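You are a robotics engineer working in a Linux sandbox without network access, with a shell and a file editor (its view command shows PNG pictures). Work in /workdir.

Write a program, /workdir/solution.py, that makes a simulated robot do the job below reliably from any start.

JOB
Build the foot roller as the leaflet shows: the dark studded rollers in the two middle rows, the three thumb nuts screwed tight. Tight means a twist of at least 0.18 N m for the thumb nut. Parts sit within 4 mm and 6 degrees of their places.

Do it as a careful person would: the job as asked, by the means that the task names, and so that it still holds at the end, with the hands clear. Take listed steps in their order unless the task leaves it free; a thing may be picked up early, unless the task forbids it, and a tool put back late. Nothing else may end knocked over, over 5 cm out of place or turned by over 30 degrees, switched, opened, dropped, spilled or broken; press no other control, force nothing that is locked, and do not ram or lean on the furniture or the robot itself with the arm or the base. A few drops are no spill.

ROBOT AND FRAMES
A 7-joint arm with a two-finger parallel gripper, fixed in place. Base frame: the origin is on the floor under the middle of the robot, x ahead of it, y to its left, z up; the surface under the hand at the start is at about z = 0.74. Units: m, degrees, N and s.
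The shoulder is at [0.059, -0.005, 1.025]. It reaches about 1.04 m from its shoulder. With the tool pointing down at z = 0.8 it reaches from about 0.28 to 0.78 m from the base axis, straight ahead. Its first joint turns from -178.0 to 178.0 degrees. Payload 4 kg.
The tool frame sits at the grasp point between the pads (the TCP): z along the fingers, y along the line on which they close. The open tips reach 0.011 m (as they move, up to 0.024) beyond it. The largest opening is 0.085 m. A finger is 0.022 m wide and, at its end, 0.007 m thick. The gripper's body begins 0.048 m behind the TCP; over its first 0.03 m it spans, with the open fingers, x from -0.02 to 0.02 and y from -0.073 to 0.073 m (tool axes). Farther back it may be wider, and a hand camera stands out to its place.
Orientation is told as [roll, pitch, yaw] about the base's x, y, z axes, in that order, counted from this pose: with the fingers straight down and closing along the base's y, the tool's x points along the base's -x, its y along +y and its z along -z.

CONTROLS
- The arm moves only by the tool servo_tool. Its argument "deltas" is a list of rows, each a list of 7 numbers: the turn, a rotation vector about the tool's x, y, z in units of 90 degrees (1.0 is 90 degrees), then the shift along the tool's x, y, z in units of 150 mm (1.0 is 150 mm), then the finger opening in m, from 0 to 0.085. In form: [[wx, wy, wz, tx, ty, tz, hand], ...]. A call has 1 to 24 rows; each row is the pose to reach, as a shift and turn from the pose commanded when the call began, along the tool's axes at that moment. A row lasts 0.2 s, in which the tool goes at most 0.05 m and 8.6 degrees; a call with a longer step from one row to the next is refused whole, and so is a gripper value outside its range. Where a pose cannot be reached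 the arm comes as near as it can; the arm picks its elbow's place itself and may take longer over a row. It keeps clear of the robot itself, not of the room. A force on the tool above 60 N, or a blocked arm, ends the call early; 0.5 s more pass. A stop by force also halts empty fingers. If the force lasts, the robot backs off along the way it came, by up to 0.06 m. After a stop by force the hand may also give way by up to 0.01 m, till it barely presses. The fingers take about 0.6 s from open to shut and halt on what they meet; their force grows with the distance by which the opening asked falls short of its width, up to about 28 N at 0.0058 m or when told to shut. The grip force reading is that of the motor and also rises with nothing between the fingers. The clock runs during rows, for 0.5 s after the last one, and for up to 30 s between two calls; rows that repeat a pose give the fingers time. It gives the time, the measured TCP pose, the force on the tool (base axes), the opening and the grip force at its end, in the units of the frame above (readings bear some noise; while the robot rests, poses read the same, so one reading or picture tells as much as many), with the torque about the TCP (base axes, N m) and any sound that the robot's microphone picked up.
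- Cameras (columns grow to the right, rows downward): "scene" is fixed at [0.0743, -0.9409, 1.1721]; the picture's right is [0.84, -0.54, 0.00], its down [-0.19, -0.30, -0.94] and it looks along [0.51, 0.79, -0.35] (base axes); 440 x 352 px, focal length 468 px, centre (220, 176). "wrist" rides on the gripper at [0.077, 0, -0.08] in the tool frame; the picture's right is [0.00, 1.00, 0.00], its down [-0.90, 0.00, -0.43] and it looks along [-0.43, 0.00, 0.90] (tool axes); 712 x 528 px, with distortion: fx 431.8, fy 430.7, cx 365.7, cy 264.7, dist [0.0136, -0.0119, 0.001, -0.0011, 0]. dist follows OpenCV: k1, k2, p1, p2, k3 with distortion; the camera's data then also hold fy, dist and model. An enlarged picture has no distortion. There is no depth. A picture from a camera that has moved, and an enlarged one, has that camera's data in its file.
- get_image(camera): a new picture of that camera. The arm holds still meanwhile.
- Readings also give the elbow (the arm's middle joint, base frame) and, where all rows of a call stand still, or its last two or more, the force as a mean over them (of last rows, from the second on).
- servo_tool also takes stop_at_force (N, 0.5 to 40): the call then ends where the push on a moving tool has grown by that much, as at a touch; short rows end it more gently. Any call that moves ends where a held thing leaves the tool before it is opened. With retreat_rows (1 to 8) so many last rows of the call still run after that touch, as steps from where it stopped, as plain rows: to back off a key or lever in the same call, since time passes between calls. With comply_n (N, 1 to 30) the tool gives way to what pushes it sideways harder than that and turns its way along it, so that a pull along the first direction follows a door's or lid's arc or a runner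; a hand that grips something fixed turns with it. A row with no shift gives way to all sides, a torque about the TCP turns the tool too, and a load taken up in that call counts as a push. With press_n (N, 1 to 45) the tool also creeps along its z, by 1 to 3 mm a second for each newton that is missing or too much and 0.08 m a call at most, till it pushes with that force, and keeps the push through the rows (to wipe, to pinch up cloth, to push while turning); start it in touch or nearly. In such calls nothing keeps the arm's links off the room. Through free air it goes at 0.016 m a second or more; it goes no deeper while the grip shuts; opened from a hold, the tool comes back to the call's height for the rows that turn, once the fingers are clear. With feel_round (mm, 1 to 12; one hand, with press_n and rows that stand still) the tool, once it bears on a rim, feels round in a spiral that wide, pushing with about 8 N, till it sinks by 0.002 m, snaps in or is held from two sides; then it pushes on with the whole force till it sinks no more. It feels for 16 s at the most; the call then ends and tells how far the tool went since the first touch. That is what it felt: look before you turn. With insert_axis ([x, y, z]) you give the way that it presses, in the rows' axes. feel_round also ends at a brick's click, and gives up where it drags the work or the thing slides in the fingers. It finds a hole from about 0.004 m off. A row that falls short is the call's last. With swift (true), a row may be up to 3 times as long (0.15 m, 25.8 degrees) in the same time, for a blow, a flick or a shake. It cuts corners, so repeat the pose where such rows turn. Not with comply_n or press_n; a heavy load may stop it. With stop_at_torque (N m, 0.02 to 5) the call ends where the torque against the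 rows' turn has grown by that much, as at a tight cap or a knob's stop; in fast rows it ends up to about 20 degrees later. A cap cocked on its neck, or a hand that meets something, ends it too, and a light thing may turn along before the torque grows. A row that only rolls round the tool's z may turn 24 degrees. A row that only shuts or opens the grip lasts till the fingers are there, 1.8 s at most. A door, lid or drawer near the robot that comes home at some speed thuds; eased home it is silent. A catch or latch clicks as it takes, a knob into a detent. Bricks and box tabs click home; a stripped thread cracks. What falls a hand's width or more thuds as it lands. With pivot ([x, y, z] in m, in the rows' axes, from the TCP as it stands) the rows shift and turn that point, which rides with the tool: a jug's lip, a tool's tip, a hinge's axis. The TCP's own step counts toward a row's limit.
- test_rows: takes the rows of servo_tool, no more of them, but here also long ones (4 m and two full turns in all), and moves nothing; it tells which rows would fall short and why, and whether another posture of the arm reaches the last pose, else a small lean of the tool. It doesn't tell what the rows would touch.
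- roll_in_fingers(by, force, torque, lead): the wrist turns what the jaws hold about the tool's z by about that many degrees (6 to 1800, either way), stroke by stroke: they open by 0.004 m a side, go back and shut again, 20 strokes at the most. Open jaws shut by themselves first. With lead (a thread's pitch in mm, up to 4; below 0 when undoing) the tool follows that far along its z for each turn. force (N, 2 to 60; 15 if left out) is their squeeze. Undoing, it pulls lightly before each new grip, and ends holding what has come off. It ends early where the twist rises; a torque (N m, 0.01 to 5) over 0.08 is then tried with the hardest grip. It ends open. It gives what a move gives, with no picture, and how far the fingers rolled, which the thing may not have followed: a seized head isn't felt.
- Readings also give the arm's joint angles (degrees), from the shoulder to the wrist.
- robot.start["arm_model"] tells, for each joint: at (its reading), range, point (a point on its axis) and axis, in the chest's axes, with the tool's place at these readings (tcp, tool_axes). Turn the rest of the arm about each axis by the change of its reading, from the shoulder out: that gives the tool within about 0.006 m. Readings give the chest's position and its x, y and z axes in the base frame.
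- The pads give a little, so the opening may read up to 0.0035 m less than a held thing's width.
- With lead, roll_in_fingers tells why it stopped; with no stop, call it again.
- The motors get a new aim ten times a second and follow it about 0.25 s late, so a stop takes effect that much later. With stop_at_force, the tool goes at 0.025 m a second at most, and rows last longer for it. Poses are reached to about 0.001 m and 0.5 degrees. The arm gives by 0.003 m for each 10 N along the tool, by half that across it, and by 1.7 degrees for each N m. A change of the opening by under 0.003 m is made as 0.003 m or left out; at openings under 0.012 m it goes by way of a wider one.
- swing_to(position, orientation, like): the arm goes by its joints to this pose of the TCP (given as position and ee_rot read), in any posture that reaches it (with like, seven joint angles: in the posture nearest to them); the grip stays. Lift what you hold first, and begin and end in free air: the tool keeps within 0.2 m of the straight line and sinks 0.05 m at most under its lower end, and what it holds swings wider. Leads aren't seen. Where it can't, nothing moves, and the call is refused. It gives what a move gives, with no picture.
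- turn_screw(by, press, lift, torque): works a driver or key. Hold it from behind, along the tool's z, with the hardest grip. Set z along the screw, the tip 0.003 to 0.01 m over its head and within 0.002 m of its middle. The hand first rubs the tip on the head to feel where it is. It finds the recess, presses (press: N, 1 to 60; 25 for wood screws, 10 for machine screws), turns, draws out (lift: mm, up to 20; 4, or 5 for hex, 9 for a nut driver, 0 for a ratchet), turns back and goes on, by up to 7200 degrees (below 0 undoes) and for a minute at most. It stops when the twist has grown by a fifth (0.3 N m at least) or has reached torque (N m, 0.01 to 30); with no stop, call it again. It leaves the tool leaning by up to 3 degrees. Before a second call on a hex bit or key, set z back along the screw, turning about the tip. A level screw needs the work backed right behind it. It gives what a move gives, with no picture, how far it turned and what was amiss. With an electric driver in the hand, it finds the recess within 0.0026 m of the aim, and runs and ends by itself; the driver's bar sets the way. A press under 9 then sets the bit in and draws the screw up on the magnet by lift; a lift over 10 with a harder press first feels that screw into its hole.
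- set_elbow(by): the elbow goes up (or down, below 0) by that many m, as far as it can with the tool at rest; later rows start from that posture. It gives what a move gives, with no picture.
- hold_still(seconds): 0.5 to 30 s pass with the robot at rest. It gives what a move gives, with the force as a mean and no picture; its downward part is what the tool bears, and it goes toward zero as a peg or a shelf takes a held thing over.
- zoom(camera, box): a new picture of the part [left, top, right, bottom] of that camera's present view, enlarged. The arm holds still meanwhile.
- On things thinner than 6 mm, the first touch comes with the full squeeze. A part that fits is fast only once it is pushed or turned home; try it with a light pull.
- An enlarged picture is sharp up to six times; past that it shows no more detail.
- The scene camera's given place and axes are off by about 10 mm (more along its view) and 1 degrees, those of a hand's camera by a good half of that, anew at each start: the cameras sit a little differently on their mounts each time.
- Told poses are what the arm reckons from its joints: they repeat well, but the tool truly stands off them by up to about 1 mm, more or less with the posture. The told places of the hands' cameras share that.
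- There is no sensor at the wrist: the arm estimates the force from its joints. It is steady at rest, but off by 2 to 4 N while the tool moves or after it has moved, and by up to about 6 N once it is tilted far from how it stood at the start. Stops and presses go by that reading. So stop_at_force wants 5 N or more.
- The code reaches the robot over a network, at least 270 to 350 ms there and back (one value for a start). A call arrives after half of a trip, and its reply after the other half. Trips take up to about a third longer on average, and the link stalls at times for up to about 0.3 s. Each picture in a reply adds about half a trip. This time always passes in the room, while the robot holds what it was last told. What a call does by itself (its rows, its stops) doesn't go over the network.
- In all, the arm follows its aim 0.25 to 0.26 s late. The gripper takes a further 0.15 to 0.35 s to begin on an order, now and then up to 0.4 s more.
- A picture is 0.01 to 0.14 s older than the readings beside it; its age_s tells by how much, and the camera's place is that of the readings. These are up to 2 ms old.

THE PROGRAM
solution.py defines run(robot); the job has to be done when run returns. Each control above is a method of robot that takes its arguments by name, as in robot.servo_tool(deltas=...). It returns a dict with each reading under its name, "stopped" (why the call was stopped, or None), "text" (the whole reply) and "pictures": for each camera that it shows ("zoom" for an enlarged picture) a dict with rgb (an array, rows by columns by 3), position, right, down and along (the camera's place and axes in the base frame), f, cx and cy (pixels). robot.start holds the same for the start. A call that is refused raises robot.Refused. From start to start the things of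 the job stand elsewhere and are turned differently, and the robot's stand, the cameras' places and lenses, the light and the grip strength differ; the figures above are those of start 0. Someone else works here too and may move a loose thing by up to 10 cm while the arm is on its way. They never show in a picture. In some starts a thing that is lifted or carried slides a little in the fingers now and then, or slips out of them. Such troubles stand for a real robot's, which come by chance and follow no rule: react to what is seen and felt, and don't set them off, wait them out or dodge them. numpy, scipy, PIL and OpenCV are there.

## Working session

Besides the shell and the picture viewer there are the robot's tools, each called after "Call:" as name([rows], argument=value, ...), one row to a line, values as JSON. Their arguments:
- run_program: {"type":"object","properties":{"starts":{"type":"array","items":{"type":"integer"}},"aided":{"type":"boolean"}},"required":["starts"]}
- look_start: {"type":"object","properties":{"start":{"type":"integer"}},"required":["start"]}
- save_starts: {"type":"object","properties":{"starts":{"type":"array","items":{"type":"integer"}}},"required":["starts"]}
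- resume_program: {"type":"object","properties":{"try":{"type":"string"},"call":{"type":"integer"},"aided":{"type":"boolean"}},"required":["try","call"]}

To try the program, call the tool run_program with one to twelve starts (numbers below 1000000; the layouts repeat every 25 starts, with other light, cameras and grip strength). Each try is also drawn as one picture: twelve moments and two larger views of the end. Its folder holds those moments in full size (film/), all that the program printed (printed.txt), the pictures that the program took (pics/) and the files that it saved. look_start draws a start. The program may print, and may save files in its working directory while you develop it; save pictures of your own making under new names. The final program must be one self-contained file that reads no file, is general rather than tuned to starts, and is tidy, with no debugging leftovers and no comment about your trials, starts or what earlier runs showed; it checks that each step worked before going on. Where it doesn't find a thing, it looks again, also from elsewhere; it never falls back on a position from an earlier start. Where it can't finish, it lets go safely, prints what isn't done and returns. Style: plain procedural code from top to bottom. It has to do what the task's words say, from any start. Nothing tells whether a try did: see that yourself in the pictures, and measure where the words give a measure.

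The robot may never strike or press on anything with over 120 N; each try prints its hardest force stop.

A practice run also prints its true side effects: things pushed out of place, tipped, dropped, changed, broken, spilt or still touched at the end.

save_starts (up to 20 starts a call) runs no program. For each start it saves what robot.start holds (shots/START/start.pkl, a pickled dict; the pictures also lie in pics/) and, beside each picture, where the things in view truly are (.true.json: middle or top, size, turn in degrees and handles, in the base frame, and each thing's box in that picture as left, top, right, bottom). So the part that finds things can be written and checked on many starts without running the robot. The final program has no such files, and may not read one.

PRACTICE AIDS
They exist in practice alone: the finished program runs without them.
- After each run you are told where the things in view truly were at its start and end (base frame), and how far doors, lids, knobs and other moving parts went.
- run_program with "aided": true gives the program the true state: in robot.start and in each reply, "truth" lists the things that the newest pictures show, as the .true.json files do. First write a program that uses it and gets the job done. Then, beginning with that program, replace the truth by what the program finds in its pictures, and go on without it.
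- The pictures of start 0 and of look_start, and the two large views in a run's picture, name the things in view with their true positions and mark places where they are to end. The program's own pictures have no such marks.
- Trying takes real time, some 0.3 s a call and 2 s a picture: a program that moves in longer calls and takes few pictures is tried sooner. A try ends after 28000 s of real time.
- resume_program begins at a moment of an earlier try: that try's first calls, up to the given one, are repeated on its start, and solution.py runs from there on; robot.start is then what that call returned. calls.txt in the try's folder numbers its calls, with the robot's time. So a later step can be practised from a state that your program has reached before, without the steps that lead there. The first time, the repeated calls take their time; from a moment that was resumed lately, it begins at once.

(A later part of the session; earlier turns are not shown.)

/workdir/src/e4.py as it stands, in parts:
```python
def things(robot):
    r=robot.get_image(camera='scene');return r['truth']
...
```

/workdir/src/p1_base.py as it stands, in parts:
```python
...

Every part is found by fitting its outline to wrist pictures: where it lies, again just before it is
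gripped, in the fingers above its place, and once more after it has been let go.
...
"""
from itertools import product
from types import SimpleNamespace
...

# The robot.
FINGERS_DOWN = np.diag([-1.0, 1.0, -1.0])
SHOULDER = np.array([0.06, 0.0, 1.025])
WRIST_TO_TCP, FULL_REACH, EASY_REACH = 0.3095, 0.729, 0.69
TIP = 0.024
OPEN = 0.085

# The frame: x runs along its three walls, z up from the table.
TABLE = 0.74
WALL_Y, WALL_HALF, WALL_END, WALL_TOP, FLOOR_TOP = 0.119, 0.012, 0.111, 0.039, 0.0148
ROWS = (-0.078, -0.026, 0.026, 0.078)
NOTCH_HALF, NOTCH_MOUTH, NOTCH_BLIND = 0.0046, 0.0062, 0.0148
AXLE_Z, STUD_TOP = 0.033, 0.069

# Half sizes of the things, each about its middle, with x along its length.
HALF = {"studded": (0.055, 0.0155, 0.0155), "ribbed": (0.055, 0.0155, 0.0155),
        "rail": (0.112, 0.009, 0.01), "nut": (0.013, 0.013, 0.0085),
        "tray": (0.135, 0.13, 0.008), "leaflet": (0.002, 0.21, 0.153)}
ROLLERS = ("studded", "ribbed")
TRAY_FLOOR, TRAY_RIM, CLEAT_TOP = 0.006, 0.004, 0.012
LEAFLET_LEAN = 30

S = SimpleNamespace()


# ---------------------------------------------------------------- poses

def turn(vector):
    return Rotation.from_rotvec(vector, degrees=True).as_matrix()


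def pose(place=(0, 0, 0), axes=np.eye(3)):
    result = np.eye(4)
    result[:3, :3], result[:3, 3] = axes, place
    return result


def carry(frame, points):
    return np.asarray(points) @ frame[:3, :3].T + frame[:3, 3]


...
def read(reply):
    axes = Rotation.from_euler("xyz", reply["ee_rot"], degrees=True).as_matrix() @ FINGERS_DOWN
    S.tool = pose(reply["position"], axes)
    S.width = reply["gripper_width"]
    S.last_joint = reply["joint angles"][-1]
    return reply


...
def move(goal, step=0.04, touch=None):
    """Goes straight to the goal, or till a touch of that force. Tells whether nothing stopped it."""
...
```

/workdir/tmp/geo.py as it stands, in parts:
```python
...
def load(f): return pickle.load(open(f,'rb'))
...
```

View /workdir/tmp/a.png

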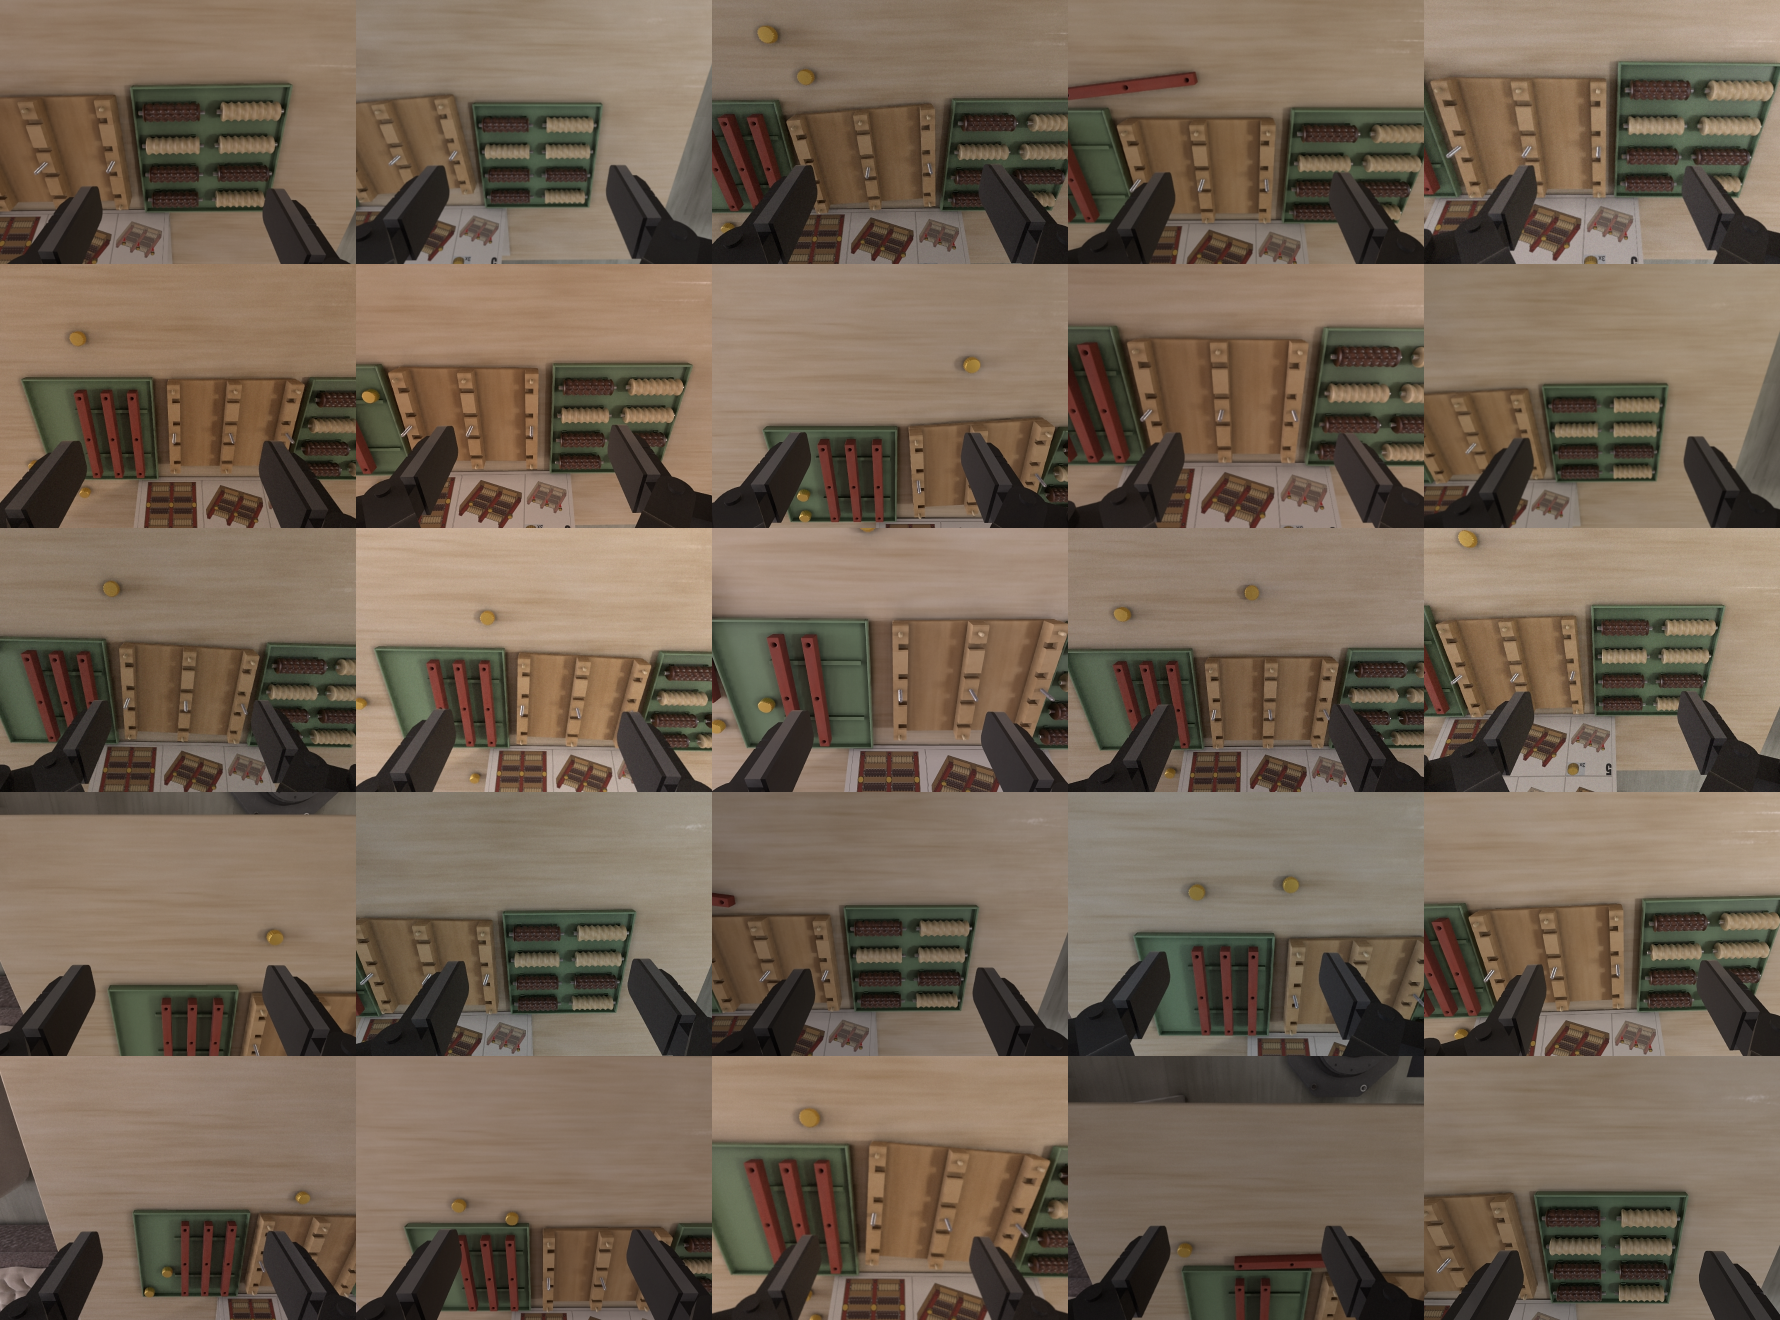

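```bash
cd /workdir && cat > src/p2_shapes.py <<'E'

# ---------------------------------------------------------------- shapes

def thing(kind, place):
    return SimpleNamespace(kind=kind, place=place)


def teeth():
    """The stretches of a wall between its notches."""
    cuts = [-WALL_END] + [row + side * NOTCH_MOUTH for row in ROWS for side in (-1, 1)] + [WALL_END]
    return list(zip(cuts[::2], cuts[1::2]))


def box(xs, ys, zs, axis=None):
    """A solid between these bounds; with an axis, the cylinder within them."""
    bounds = np.sort([xs, ys, zs])
    return bounds.mean(1), (bounds[:, 1] - bounds[:, 0]) / 2, axis


def about(half, middle=0.0):
    return middle - half, middle + half


@cache
def solids(kind):
    if kind == "frame":
        found = [box(about(WALL_END), about(WALL_Y), (0, FLOOR_TOP))]
        for y in WALLS:
            found.append(box(about(WALL_END), about(WALL_HALF, y), (0, AXLE_Z - PIN)))
            found += [box(xs, about(WALL_HALF, y), (0, WALL_TOP)) for xs in teeth()]
            found += [box(about(0.003, x), about(0.003, y), (WALL_TOP, top), 2)
                      for x, top in zip(HOLES, (DOWEL_TOP, STUD_TOP, DOWEL_TOP))]
        return found
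    x, y, z = HALF[kind]
    if kind == "tray":
        found = [box(about(x), about(y), (-z, TRAY_FLOOR - z))]
        for side in (-1, 1):
            found += [box((side * x, side * (x - TRAY_RIM)), about(y), about(z)),
                      box(about(x), (side * y, side * (y - TRAY_RIM)), about(z)),
                      box(about(0.004, side * CLEAT_X), about(y), (-z, CLEAT_TOP - z))]
        return found
    if kind in ROLLERS:
        return [box(about(x), about(y), about(z), 0), box(about(PIN_END), about(PIN), about(PIN), 0)]
    if kind == "leaflet":
        return [box(about(x), about(y), about(z)), box((0, LEAFLET_BACK), about(y + 0.005), (-z, 0))]
    return [box(about(x), about(y), about(z), 2 if kind == "nut" else None)]


@cache
def hand_solids(opening):
    """The fingers, their links, the palm, the wrist and what is fixed to it, in the tool frame."""
    found = []
    for side in (-1, 1):
        inner = side * opening / 2
        found += [box(about(PAD), (inner, inner + side * 0.008), (0.008, TIP)),
                  box(about(PAD), (inner, inner + side * 0.013), (-0.014, 0.008)),
                  box(about(0.018), (inner, inner + side * 0.03), (-0.048, -0.014))]
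    return found + [box(about(0.02), about(0.058 + 0.18 * opening), (-0.095, -0.04)),
                    box(about(0.038), about(0.038), (-0.17, -0.09), 2),
                    box(about(0.047), about(0.047), (-0.36, -0.15), 2),
                    box((0.055, 0.097), about(0.017), (-0.117, -0.073)),
                    box((-0.054, -0.03), about(0.018), (-0.117, -0.077)),
                    box((0.03, 0.076), about(0.046), (-0.167, -0.123))]


def placed_solids(things):
    return [(one.place @ pose(middle), half, axis) for one in things for middle, half, axis in solids(one.kind)]


def line(start, end, spacing=0.004):
    """Points along a straight edge, each with the edge's direction."""
    span = np.subtract(end, start)
    count = max(3, round(norm(span) / spacing))
    shares = (np.arange(count)[:, None] + 0.5) / count
    return np.hstack([start + shares * span, np.tile(span / norm(span), (count, 1))])


def arc(middle, u, v, radius, half_angle, count):
    angles = ((np.arange(count)[:, None] + 0.5) / count * 2 - 1) * half_angle
    return np.hstack([middle + radius * (np.cos(angles) * u + np.sin(angles) * v),
                      np.cos(angles) * v - np.sin(angles) * u])


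def facing(axis, eye):
    """The eye's distance from an axis, the way toward it and the way across."""
    toward = eye - axis * (eye @ axis) + 1e-9
    return norm(toward), toward / norm(toward), np.cross(axis, toward / norm(toward))


def drum_edges(axis, ends, radius, eye, count):
    """What is seen of a cylinder: its two sides, the near rim, part of the far one."""
    distance, u, v = facing(axis, eye)
    limb = np.arccos(min(radius / distance, 1))
    edges = []
    for end, outward in zip(ends, (-1, 1)):
        half_angle = np.pi if outward * (eye @ axis - end) > 0 else limb
        edges.append(arc(end * axis, u, v, radius, half_angle, round(count * half_angle / np.pi)))
    for side in (-1, 1) if limb > 0.5 else ():
        offset = radius * (np.cos(limb) * u + side * np.sin(limb) * v)
        edges.append(line(offset + ends[0] * axis, offset + ends[1] * axis, 0.003))
    return edges


def box_edges(half, eye, spacing):
    """The edges that bound a box as the eye sees it."""
    edges = []
    for (along, a, b), side_a, side_b in product(((0, 1, 2), (1, 2, 0), (2, 0, 1)), (-1, 1), (-1, 1)):
        if (side_a * eye[a] > half[a]) != (side_b * eye[b] > half[b]):
            x, y, z = np.diag(half)[[along, a, b]]
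            edges.append(line(side_a * y + side_b * z - x, side_a * y + side_b * z + x, spacing))
    return edges


def roller_edges(kind, eye):
    """A roller's two wavy sides, its end rims and its pins."""
    end, crest, _ = HALF[kind]
    along = np.arange(-end, end + 1e-6, 0.00025)[:, None]
    if kind == "ribbed":
        radius = crest - GROOVE * abs(np.sin(np.pi * (along + RIB_END) / RIB_PITCH))
    else:
        radius = np.where(abs(along) > 3.5 * BEAD_PITCH, crest,
                          crest - GROOVE + GROOVE * abs(np.cos(np.pi * along / BEAD_PITCH)))
    distance, u, v = facing(X, eye)
    angles = np.radians(np.arange(30, 150, 3))
    scale = distance / (max(distance, 2 * crest) - radius * np.cos(angles))
    xs = np.arange(-end + 0.001, end, 0.001)
    slots = np.rint((eye[0] + (along - eye[0]) * scale - xs[0]) / 0.001).astype(int).clip(-1, len(xs)) + 1
    width = np.zeros(len(xs) + 2)
    np.maximum.at(width, slots, radius * np.sin(angles) * scale)
    width, slope = width[1:-1, None], np.gradient(width[1:-1], 0.001)[:, None]
    edges = [np.hstack([xs[:, None] * X + side * width * v, (X + side * slope * v) / np.hypot(1, slope)])[::2]
             for side in (-1, 1)]
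    edges += drum_edges(X, about(end), END_RIM, eye, 24)[:2]
    for side in (-1, 1):
        pin = drum_edges(X, sorted([side * end, side * PIN_END]), PIN, eye, 8)
        edges += [pin[side > 0]] + pin[2:]
    return edges


@cache
def frame_edges():
    """The walls' top edges, their feet on the floor and the lips of their notches."""
    edges = []
    for y, side in product(WALLS, (-1, 1)):
        face = y + side * WALL_HALF
        edges += [line([a + 0.001, face, WALL_TOP], [b - 0.001, face, WALL_TOP]) for a, b in teeth()]
        edges.append(line([side * WALL_END, y - WALL_HALF, WALL_TOP], [side * WALL_END, y + WALL_HALF, WALL_TOP]))
        if side * y > 0:
            continue
        edges.append(line([-WALL_END, face, FLOOR_TOP], [WALL_END, face, FLOOR_TOP], 0.01))
        back = face - side * NOTCH_BLIND if y else 0
        for row in ROWS:
            edges += [line([x, face, LIP_Z], [x, back, LIP_Z]) for x in about(NOTCH_HALF, row)]
            if y:
                edges.append(line([row - NOTCH_HALF, back, WALL_TOP], [row + NOTCH_HALF, back, WALL_TOP]))
    for x, side in product(about(WALL_END), (-1, 1)):
        edges.append(line([x, side * WALL_HALF, FLOOR_TOP], [x, side * (WALL_Y - WALL_HALF), FLOOR_TOP], 0.007))
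    return edges


def outline(kind, eye):
    """Edge points with their directions, as seen from an eye; all in the thing's own frame."""
    if kind == "frame":
        edges = list(frame_edges())
        for part in S.built:
            own = outline(part.kind, carry(inv(part.seat), eye))[::1 if part.kind == "rail" else 4]
            edges.append(np.hstack([carry(part.seat, own[:, :3]), own[:, 3:] @ part.seat[:3, :3].T]))
    elif kind in ROLLERS:
        edges = roller_edges(kind, eye)
    elif kind == "nut":
        edges = drum_edges(Z, about(HALF[kind][2]), NUT_RIM, eye, 48)
    elif kind == "rail":
        edges = box_edges(HALF[kind], eye, 0.004)
        edges += [arc(x * X + BORE_Z * Z, X, Y, BORE, np.pi, 16) for x in HOLES]
    else:
        edges = box_edges(HALF[kind], eye, 0.008)
    return np.vstack(edges)
E
cat > src/p3_see.py <<'E'

# ---------------------------------------------------------------- seeing

def develop(picture):
    """A picture without distortion, with its tints and the lie of its edges."""
    lens = np.array([[picture["f"], 0, picture["cx"]], [0, picture.get("fy", picture["f"]), picture["cy"]], Z])
    maps = cv2.initUndistortRectifyMap(lens, np.array(picture.get("dist", np.zeros(5))), None, lens,
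                                       picture["rgb"].shape[1::-1], cv2.CV_32FC1)
    image = cv2.remap(picture["rgb"].astype(np.float32), *maps, cv2.INTER_CUBIC, borderMode=cv2.BORDER_REPLICATE)
    red, green, blue = np.log(cv2.GaussianBlur(image, (0, 0), 1.2).clip(0) + 2).transpose(2, 0, 1)
    image = cv2.GaussianBlur(image, (0, 0), 0.7) / np.median(image)
    return SimpleNamespace(lens=lens, image=image, tints=np.dstack([red - green, green - blue, green]),
                           grain=grain_of(image), tool=S.tool, width=S.width)


def grain_of(image):
    """For each pixel a complex number: twice the angle of the edge there, and up to 1 for its clearness."""
    slope = (cv2.Sobel(image, cv2.CV_32F, 1, 0) + 1j * cv2.Sobel(image, cv2.CV_32F, 0, 1)) / 8
    energy = (abs(slope) ** 2).sum(2)
    floor = (FAINT * (image.mean(2) + 0.2)) ** 2 + 0.3 * cv2.GaussianBlur(energy, (0, 0), 2.5)
    return -(slope ** 2).sum(2) / (energy + floor)


def look():
    read(S.robot.hold_still(seconds=0.5))
    return develop(S.robot.get_image(camera="wrist")["pictures"]["wrist"])


def eye_of(view):
    return (view.tool @ S.mount)[:3, 3]


def project(view, points):
    rays = carry(inv(view.tool @ S.mount), points) @ view.lens.T
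    return rays[..., :2] / np.maximum(rays[..., 2:], 1e-3)


def sample(image, pixels):
    """The image's values at these pixels (rows, columns, 2); zero outside it."""
    pixels = pixels.astype(np.float32)
    if np.iscomplexobj(image):
        return sample(image.real.copy(), pixels) + 1j * sample(image.imag.copy(), pixels)
    return cv2.remap(image, pixels, None, cv2.INTER_LINEAR)


def in_sight(view, points, things):
    """Which points lie within the picture, hidden neither by the fingers nor by these things."""
    pixels = project(view, points)
    seen = ((pixels > 4) & (pixels < np.array(view.image.shape[1::-1]) - 5)).all(1)
    fingers = [(view.tool @ pose(middle), half + S.blur, None)
               for middle, half, _ in hand_solids(round(view.width, 3))[:7]]
    for place, half, axis in fingers + placed_solids(things):
        half = half - 0.0003 if axis is None else half * np.where(np.arange(3) == axis, 0.98, 0.7)
        start = carry(inv(place), points)
        way = carry(inv(place), eye_of(view)) - start + 1e-12
        a, b = (-half - start) / way, (half - start) / way
        enter, leave = np.minimum(a, b).max(1), np.maximum(a, b).min(1)
        seen &= (enter > leave) | (leave < 0) | (enter > 1)
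    return seen


def seen_edges(view, kind, place, others):
    """The edges in sight of a thing at that place, in its own frame, and their share of all its edges."""
    edges = outline(kind, carry(inv(place), eye_of(view)))
    own = [thing(kind, place)]
    if kind == "frame":
        own += [thing(part.kind, place @ part.seat) for part in S.built]
    if kind in ("rail", "nut", "leaflet"):
        own = []
    seen = in_sight(view, carry(place, edges[:, :3]), own + list(others))
    return edges[seen], seen.mean()


def traced(view, edges, places):
    """Where these edges fall in the picture, for one or many places, and which way they run there."""
    points, ahead = [np.einsum("...ij,nj->...ni", places[..., :3, :3], p) + places[..., None, :3, 3]
                     for p in (edges[:, :3], edges[:, :3] + 1e-4 * edges[:, 3:])]
    pixels = project(view, points)
    way = project(view, ahead) - pixels
    return pixels, way / (norm(way, axis=-1, keepdims=True) + 1e-12)


def agreement(view, edges, places, blur=0.0):
    """For each place, how well the picture's edges follow the thing's; 1 at best."""
    pixels, way = traced(view, edges, np.array(places))
    grain = view.grain
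    if blur:
        grain = cv2.GaussianBlur(grain.real.copy(), (0, 0), blur) + 1j * cv2.GaussianBlur(grain.imag.copy(), (0, 0), blur)
    return (sample(grain, pixels) * (way[..., 0] - 1j * way[..., 1]) ** 2).real.sum(1) / max(len(edges), 10)


def edge_offsets(view, pixels, way, reach):
    """How far beside each point the picture has an edge of the same direction, and how clear that is."""
    across = way[:, ::-1] * (-1, 1)
    steps = np.arange(-reach - 1, reach + 1.1, 0.5)
    probes = pixels[:, None] + steps[:, None] * across[:, None]
    profile = sum(sample(view.image, probes + k * way[:, None]) for k in (-1, 0, 1)) / 3
    slope = norm(profile[:, 2:] - profile[:, :-2], axis=2)
    clear = (sample(view.grain, probes[:, 2:-2]) * (way[:, :1] - 1j * way[:, 1:]) ** 2).real.clip(0)
    left, middle, right = slope[:, :-2], slope[:, 1:-1], slope[:, 2:]
    merit = clear * np.sqrt(middle) * ((middle >= left) & (middle > right)) * np.exp(-(steps[2:-2] / reach) ** 2)
    best = np.arange(len(pixels)), merit.argmax(1)
    bend = np.minimum(left - 2 * middle + right, -1e-9)[best]
    offsets = steps[2:-2][best[1]] + (0.25 * (left - right)[best] / bend).clip(-0.25, 0.25)
    return offsets, across, clear[best] * (merit[best] > 0)


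def fit(view, kind, guess, spread, others=(), reaches=(6, 4, 3, 2, 2)):
    """Lays a thing's outline on the picture's edges.

    The spread tells how far it may be from the guess: along its axes and about them.
    The result has its place, its match with the picture and the share of it that is in sight.
    """
    spread = np.r_[spread[:3], np.radians(spread[3:])]
    change, place = np.zeros(6), guess
    for reach in reaches:
        edges, share = seen_edges(view, kind, place, others)
        if len(edges) < 10:
            return SimpleNamespace(kind=kind, place=guess, match=0.0, share=share)
        pixels, way = traced(view, edges, place)
        offsets, across, clear = edge_offsets(view, pixels, way, reach)
        nudged = np.array([guess @ small_move(change + 1e-5 * unit) for unit in np.eye(6)])
        slopes = ((traced(view, edges, nudged)[0] - pixels) * across).sum(2).T / 1e-5
        weighted = slopes.T * clear / (1 + (2.5 * offsets / reach) ** 2) / EDGE_NOISE ** 2
        change = change + np.linalg.solve(weighted @ slopes + np.diag(spread ** -2.0),
                                          weighted @ offsets - change / spread ** 2)
        place = guess @ small_move(change)
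    return SimpleNamespace(kind=kind, place=place, match=agreement(view, edges, [place])[0], share=share)


def best_near(view, kind, guess, moves, others=()):
    """Of the places that these moves (shifts, then turns, in its own axes) give, the one that suits best."""
    edges = seen_edges(view, kind, guess, others)[0]
    if len(edges) < 10:
        return guess
    places = [guess @ pose(move[:3], turn(move[3:])) for move in product(*moves)]
    return places[agreement(view, edges[::len(edges) // 150 + 1], places, blur=1.5).argmax()]


def tinted(view, kind):
    low, high = TINTS[kind]
    tints = view.tints - S.table_tint
    return ((tints > low) & (tints < high)).all(2).astype(np.float32)


def tint_share(view, one, others=()):
    """How much of a thing has its kind's colour."""
    half = HALF[one.kind]
    points = carry(one.place, np.array(list(product(np.linspace(-0.8, 0.8, 12), (-0.4, 0, 0.4), (0.5,)))) * half)
    points = points[in_sight(view, points, others)]
    return sample(tinted(view, one.kind), project(view, points)[None]).mean() if len(points) else 0.0


def spot(view, kind, middle, span, cell, count):
    """Likely places of things of a kind that lie level, within a span round a point at their height."""
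    steps = np.arange(-span, span, cell)
    grid = middle + steps[:, None, None] * Y + steps[None, :, None] * X
    pixels = project(view, grid)
    free = in_sight(view, grid[::4, ::4].reshape(-1, 3), []).reshape(grid[::4, ::4].shape[:2])
    free = cv2.resize(free.astype(np.float32), grid.shape[:2])
    eye = eye_of(view)
    smooth = cv2.GaussianBlur(view.image, (0, 0), 0.35 * cell * view.lens[0, 0] / (eye[2] - middle[2]))
    size = (fft.next_fast_len(len(steps) + round(max(HALF[kind]) / cell)),) * 2
    grain = fft.fft2(grain_of(sample(smooth, pixels)) * free, size)
    colour = cv2.GaussianBlur(sample(tinted(view, kind), pixels), (0, 0), min(HALF[kind][:2]) / 2 / cell)
    best, best_yaw = np.zeros(grid.shape[:2]), np.zeros(grid.shape[:2])
    for yaw in np.arange(0, 180, 180 if kind == "nut" else np.degrees(1.5 * cell / max(HALF[kind]))):
        edges = outline(kind, (eye[2] - middle[2]) * Z)
        points, way = edges[:, :3] @ turn(yaw * Z).T, edges[:, 3:] @ turn(yaw * Z).T
        points *= (eye[2] - middle[2]) / (eye[2] - middle[2] - points[:, 2:])
        stencil = np.zeros(size, np.complex64)
        np.add.at(stencil, tuple(np.rint(points[:, 1::-1].T / cell).astype(int)), (way[:, 0] + 1j * way[:, 1]) ** 2)
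        score = fft.ifft2(grain * fft.fft2(stencil).conj()).real[:len(steps), :len(steps)] / len(points)
        best_yaw[score > best] = yaw
        best = np.maximum(best, score)
    best *= colour > 0.3
    peaks = np.argwhere((best == cv2.dilate(best, np.ones((7, 7)))) & (best > 0.1))
    peaks = sorted(map(tuple, peaks), key=lambda peak: -best[peak])[:count]
    return [pose(grid[peak], turn(best_yaw[peak] * Z)) for peak in peaks]
E
python - <<'E'
import re
s=open('/workdir/src/p1_base.py').read()
a=s.index('# The robot.');b=s.index('S = SimpleNamespace()')
s=s[:a]+'''# The robot.
FINGERS_DOWN = np.diag([-1.0, 1.0, -1.0])
SHOULDER = np.array([0.06, 0.0, 1.025])
WRIST_TO_TCP, FULL_REACH, EASY_REACH = 0.3095, 0.729, 0.69
TIP, PAD, OPEN = 0.024, 0.011, 0.085

# The frame: x runs along its three walls, z up from the table.
TABLE = 0.74
WALL_Y, WALL_HALF, WALL_END, WALL_TOP, FLOOR_TOP = 0.119, 0.012, 0.111, 0.039, 0.0148
WALLS, ROWS, HOLES = (-WALL_Y, 0.0, WALL_Y), (-0.078, -0.026, 0.026, 0.078), (-0.1, 0.0, 0.1)
NOTCH_HALF, NOTCH_MOUTH, NOTCH_BLIND, LIP_Z = 0.0046, 0.0062, 0.0148, 0.0378
AXLE_Z, DOWEL_TOP, STUD_TOP = 0.033, 0.049, 0.069

# The other things, each about its middle, with x along its length.
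HALF = {"studded": (0.045, 0.0155, 0.0155), "ribbed": (0.045, 0.0155, 0.0155), "rail": (0.112, 0.009, 0.01),
        "nut": (0.013, 0.013, 0.0085), "tray": (0.135, 0.13, 0.008), "leaflet": (0.001, 0.21, 0.153),
        "frame": (WALL_END, WALL_Y + WALL_HALF, WALL_TOP)}
ROLLERS = ("studded", "ribbed")
PIN, PIN_END, END_RIM, GROOVE, RIB_END, RIB_PITCH, BEAD_PITCH = 0.0035, 0.055, 0.014, 0.003, 0.043, 0.01229, 0.012
BORE, BORE_Z, NUT_RIM = 0.0036, 0.0085, 0.0125
TRAY_FLOOR, TRAY_RIM, CLEAT_X, CLEAT_TOP = 0.006, 0.004, 0.056, 0.012
LEAFLET_LEAN, LEAFLET_BACK = 30, 0.1

# Colours beside the table's: bounds of log(red / green), log(green / blue) and log(green).
TINTS = {"studded": ((0.04, -0.3, -3), (0.42, 0.25, -0.55)), "ribbed": ((-0.1, -0.03, -0.75), (0.1, 0.2, 1)),
         "rail": ((0.33, -0.4, -3), (2, 0.3, 1)), "nut": ((-0.1, 0.33, -1.3), (0.4, 3, 1)),
         "tray": ((-2, -0.2, -2), (-0.14, 0.4, 1)), "frame": ((0.05, 0.08, -1.2), (0.25, 0.33, 1)),
         "leaflet": ((-0.14, -0.3, -0.6), (0, -0.06, 1))}
FAINT, EDGE_NOISE = 0.025, 1.5

'''+s[b:]
s=s.replace('from itertools import product','from functools import cache\nfrom itertools import product')
s=s.replace('''def carry(frame''','''def small_move(change):
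    """The pose for a shift followed by a rotation vector in radians."""
    return pose(change[:3], cv2.Rodrigues(np.array(change[3:], float))[0])


def carry(frame''')
open('/workdir/src/p1_base.py','w').write(s)
E
cat > tmp/off.py <<'E'
import pickle,glob,time,sys,os
exec(''.join(open(f).read() for f in sorted(glob.glob('/workdir/src/p[0-9]*.py'))))
np.set_printoptions(precision=2,suppress=True,linewidth=200)
NOM=np.array([[0,1,0],[-0.9023,0,-0.4312],[-0.4312,0,0.9023]])
NOMINAL=pose([0.077,0,-0.08],NOM.T)
def mount8():
    x=np.r_[np.array([-5.3,3.5,-5.6])/1000,np.radians([-0.41,-0.22,0.48])]
    return pose(NOMINAL[:3,3]+NOM.T@x[:3],(Rotation.from_rotvec(x[3:]).as_matrix()@NOM).T)
S.mount=NOMINAL;S.built=[];S.blur=0.001
def lv(f,width=0.085):
    p=pickle.load(open(f,'rb'))
    S.tool=p['tool'] if 'tool' in p else pose(p['p'],p['R']);S.width=p.get('width',width)
    v=develop(p);v.p=p;return v
def kind_of(n):
    return {'frame':'frame','rail':'rail','nut':'nut','leaflet':'leaflet'}.get(n.split()[-1],n.split()[0])
def true_things(T):
    out=[]
    for t in T:
        k=kind_of(t['name']);c=np.array(t['centre'],float)
        if k=='frame': out.append(thing(k,pose([c[0],c[1],TABLE],turn(Z*(t['yaw']+90)))))
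        elif k=='rail': out.append(thing(k,pose(c,turn(Z*(t['yaw']+90)))))
        elif k=='leaflet': out.append(thing(k,pose(c,turn(Z*(t['yaw']+90))@turn(Y*30))))
        elif k in HALF: out.append(thing(k,pose(c,turn(Z*t['yaw']))))
    return out
def draw(v,items,scale=2,others=(),gain=1.0):
    im=np.clip(v.image[:,:,::-1]*115*gain,0,255).astype(np.uint8)
    im=cv2.resize(im,None,fx=scale,fy=scale,interpolation=2)
    for it in items:
        e,_=seen_edges(v,it.kind,it.place,[o for o in others if o is not it])
        if not len(e):continue
        px,w=traced(v,e,it.place)
        for p,d in zip(px,w):
            q=(p+0.5)*scale-0.5
            cv2.line(im,tuple(np.rint((q-d*1.5)*16).astype(int)),tuple(np.rint((q+d*1.5)*16).astype(int)),(255,255,0),1,cv2.LINE_AA,4)
    return im
def rel(a,b):
    d=inv(a)@b
    return np.r_[d[:3,3]*1000,Rotation.from_matrix(d[:3,:3]).as_rotvec(degrees=True)]
E
cat > tmp/t1.py <<'E'
exec(open('/workdir/tmp/off.py').read())
S.mount=mount8()
ims=[]
for f,w,kinds in [('006_start8/pic000',.046,ROLLERS),('006_start8/pic002',.031,ROLLERS+('frame',)),('006_start8/pic018',.031,('ribbed','frame')),('006_start8/pic032',.034,('rail',)),('006_start8/pic034',.018,('rail',)),('007_start8/pic001',.044,('nut',))]:
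    v=lv(f'runs/{f}.pkl',w);its=[]
    for t in true_things(v.p['truth']):
        if t.kind in kinds:
            t0=time.time();r=fit(v,t.kind,t.place,(.003,.003,.002,1,1,2))
            if r.share>0.3: its.append(r);print(f[-3:],t.kind,rel(t.place,r.place),round(r.match,2),round(r.share,2),round(time.time()-t0,2))
    ims.append(draw(v,its,1.5)[:,120:920])
cv2.imwrite('tmp/a.png',np.vstack([np.hstack(ims[:3]),np.hstack(ims[3:])]))
E
python tmp/t1.py
```

```text
000 ribbed [-0.04  0.32  0.06 -0.01  0.52 -0.1 ] 0.55 0.3 0.02
000 ribbed [-1.12  0.93 -0.08 -0.    0.66  0.94] 0.48 0.67 0.02
000 studded [-0.78  1.01 -0.89  0.23 -0.14  0.11] 0.51 0.95 0.02
000 studded [-0.49  1.58 -0.93  0.13  0.67  0.67] 0.51 0.67 0.01
002 frame [ 1.25  0.09 -0.44  0.02  0.02  0.22] 0.65 0.37 0.03
002 studded [ 0.79 -0.02 -0.91  0.05  0.23  0.55] 0.15 0.72 0.01
018 ribbed [-0.4   0.53 -0.31 -0.17 -0.48 -1.11] 0.23 0.62 0.02
032 rail [ 1.82 -0.84  1.12 -0.    0.21  0.13] 0.87 0.8 0.01
032 rail [ 1.95 -0.96  0.6  -0.51  0.01  0.08] 0.85 0.57 0.01
032 rail [ 2.08 -1.4   0.15 -1.07 -0.14  0.14] 0.84 0.65 0.01
034 rail [ 1.09 -0.14  0.05 -0.01  0.39  0.4 ] 0.76 0.35 0.01
001 nut [-0.68  1.36 -2.95 -0.66 -0.41 -0.  ] 0.42 1.0 0.01
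```

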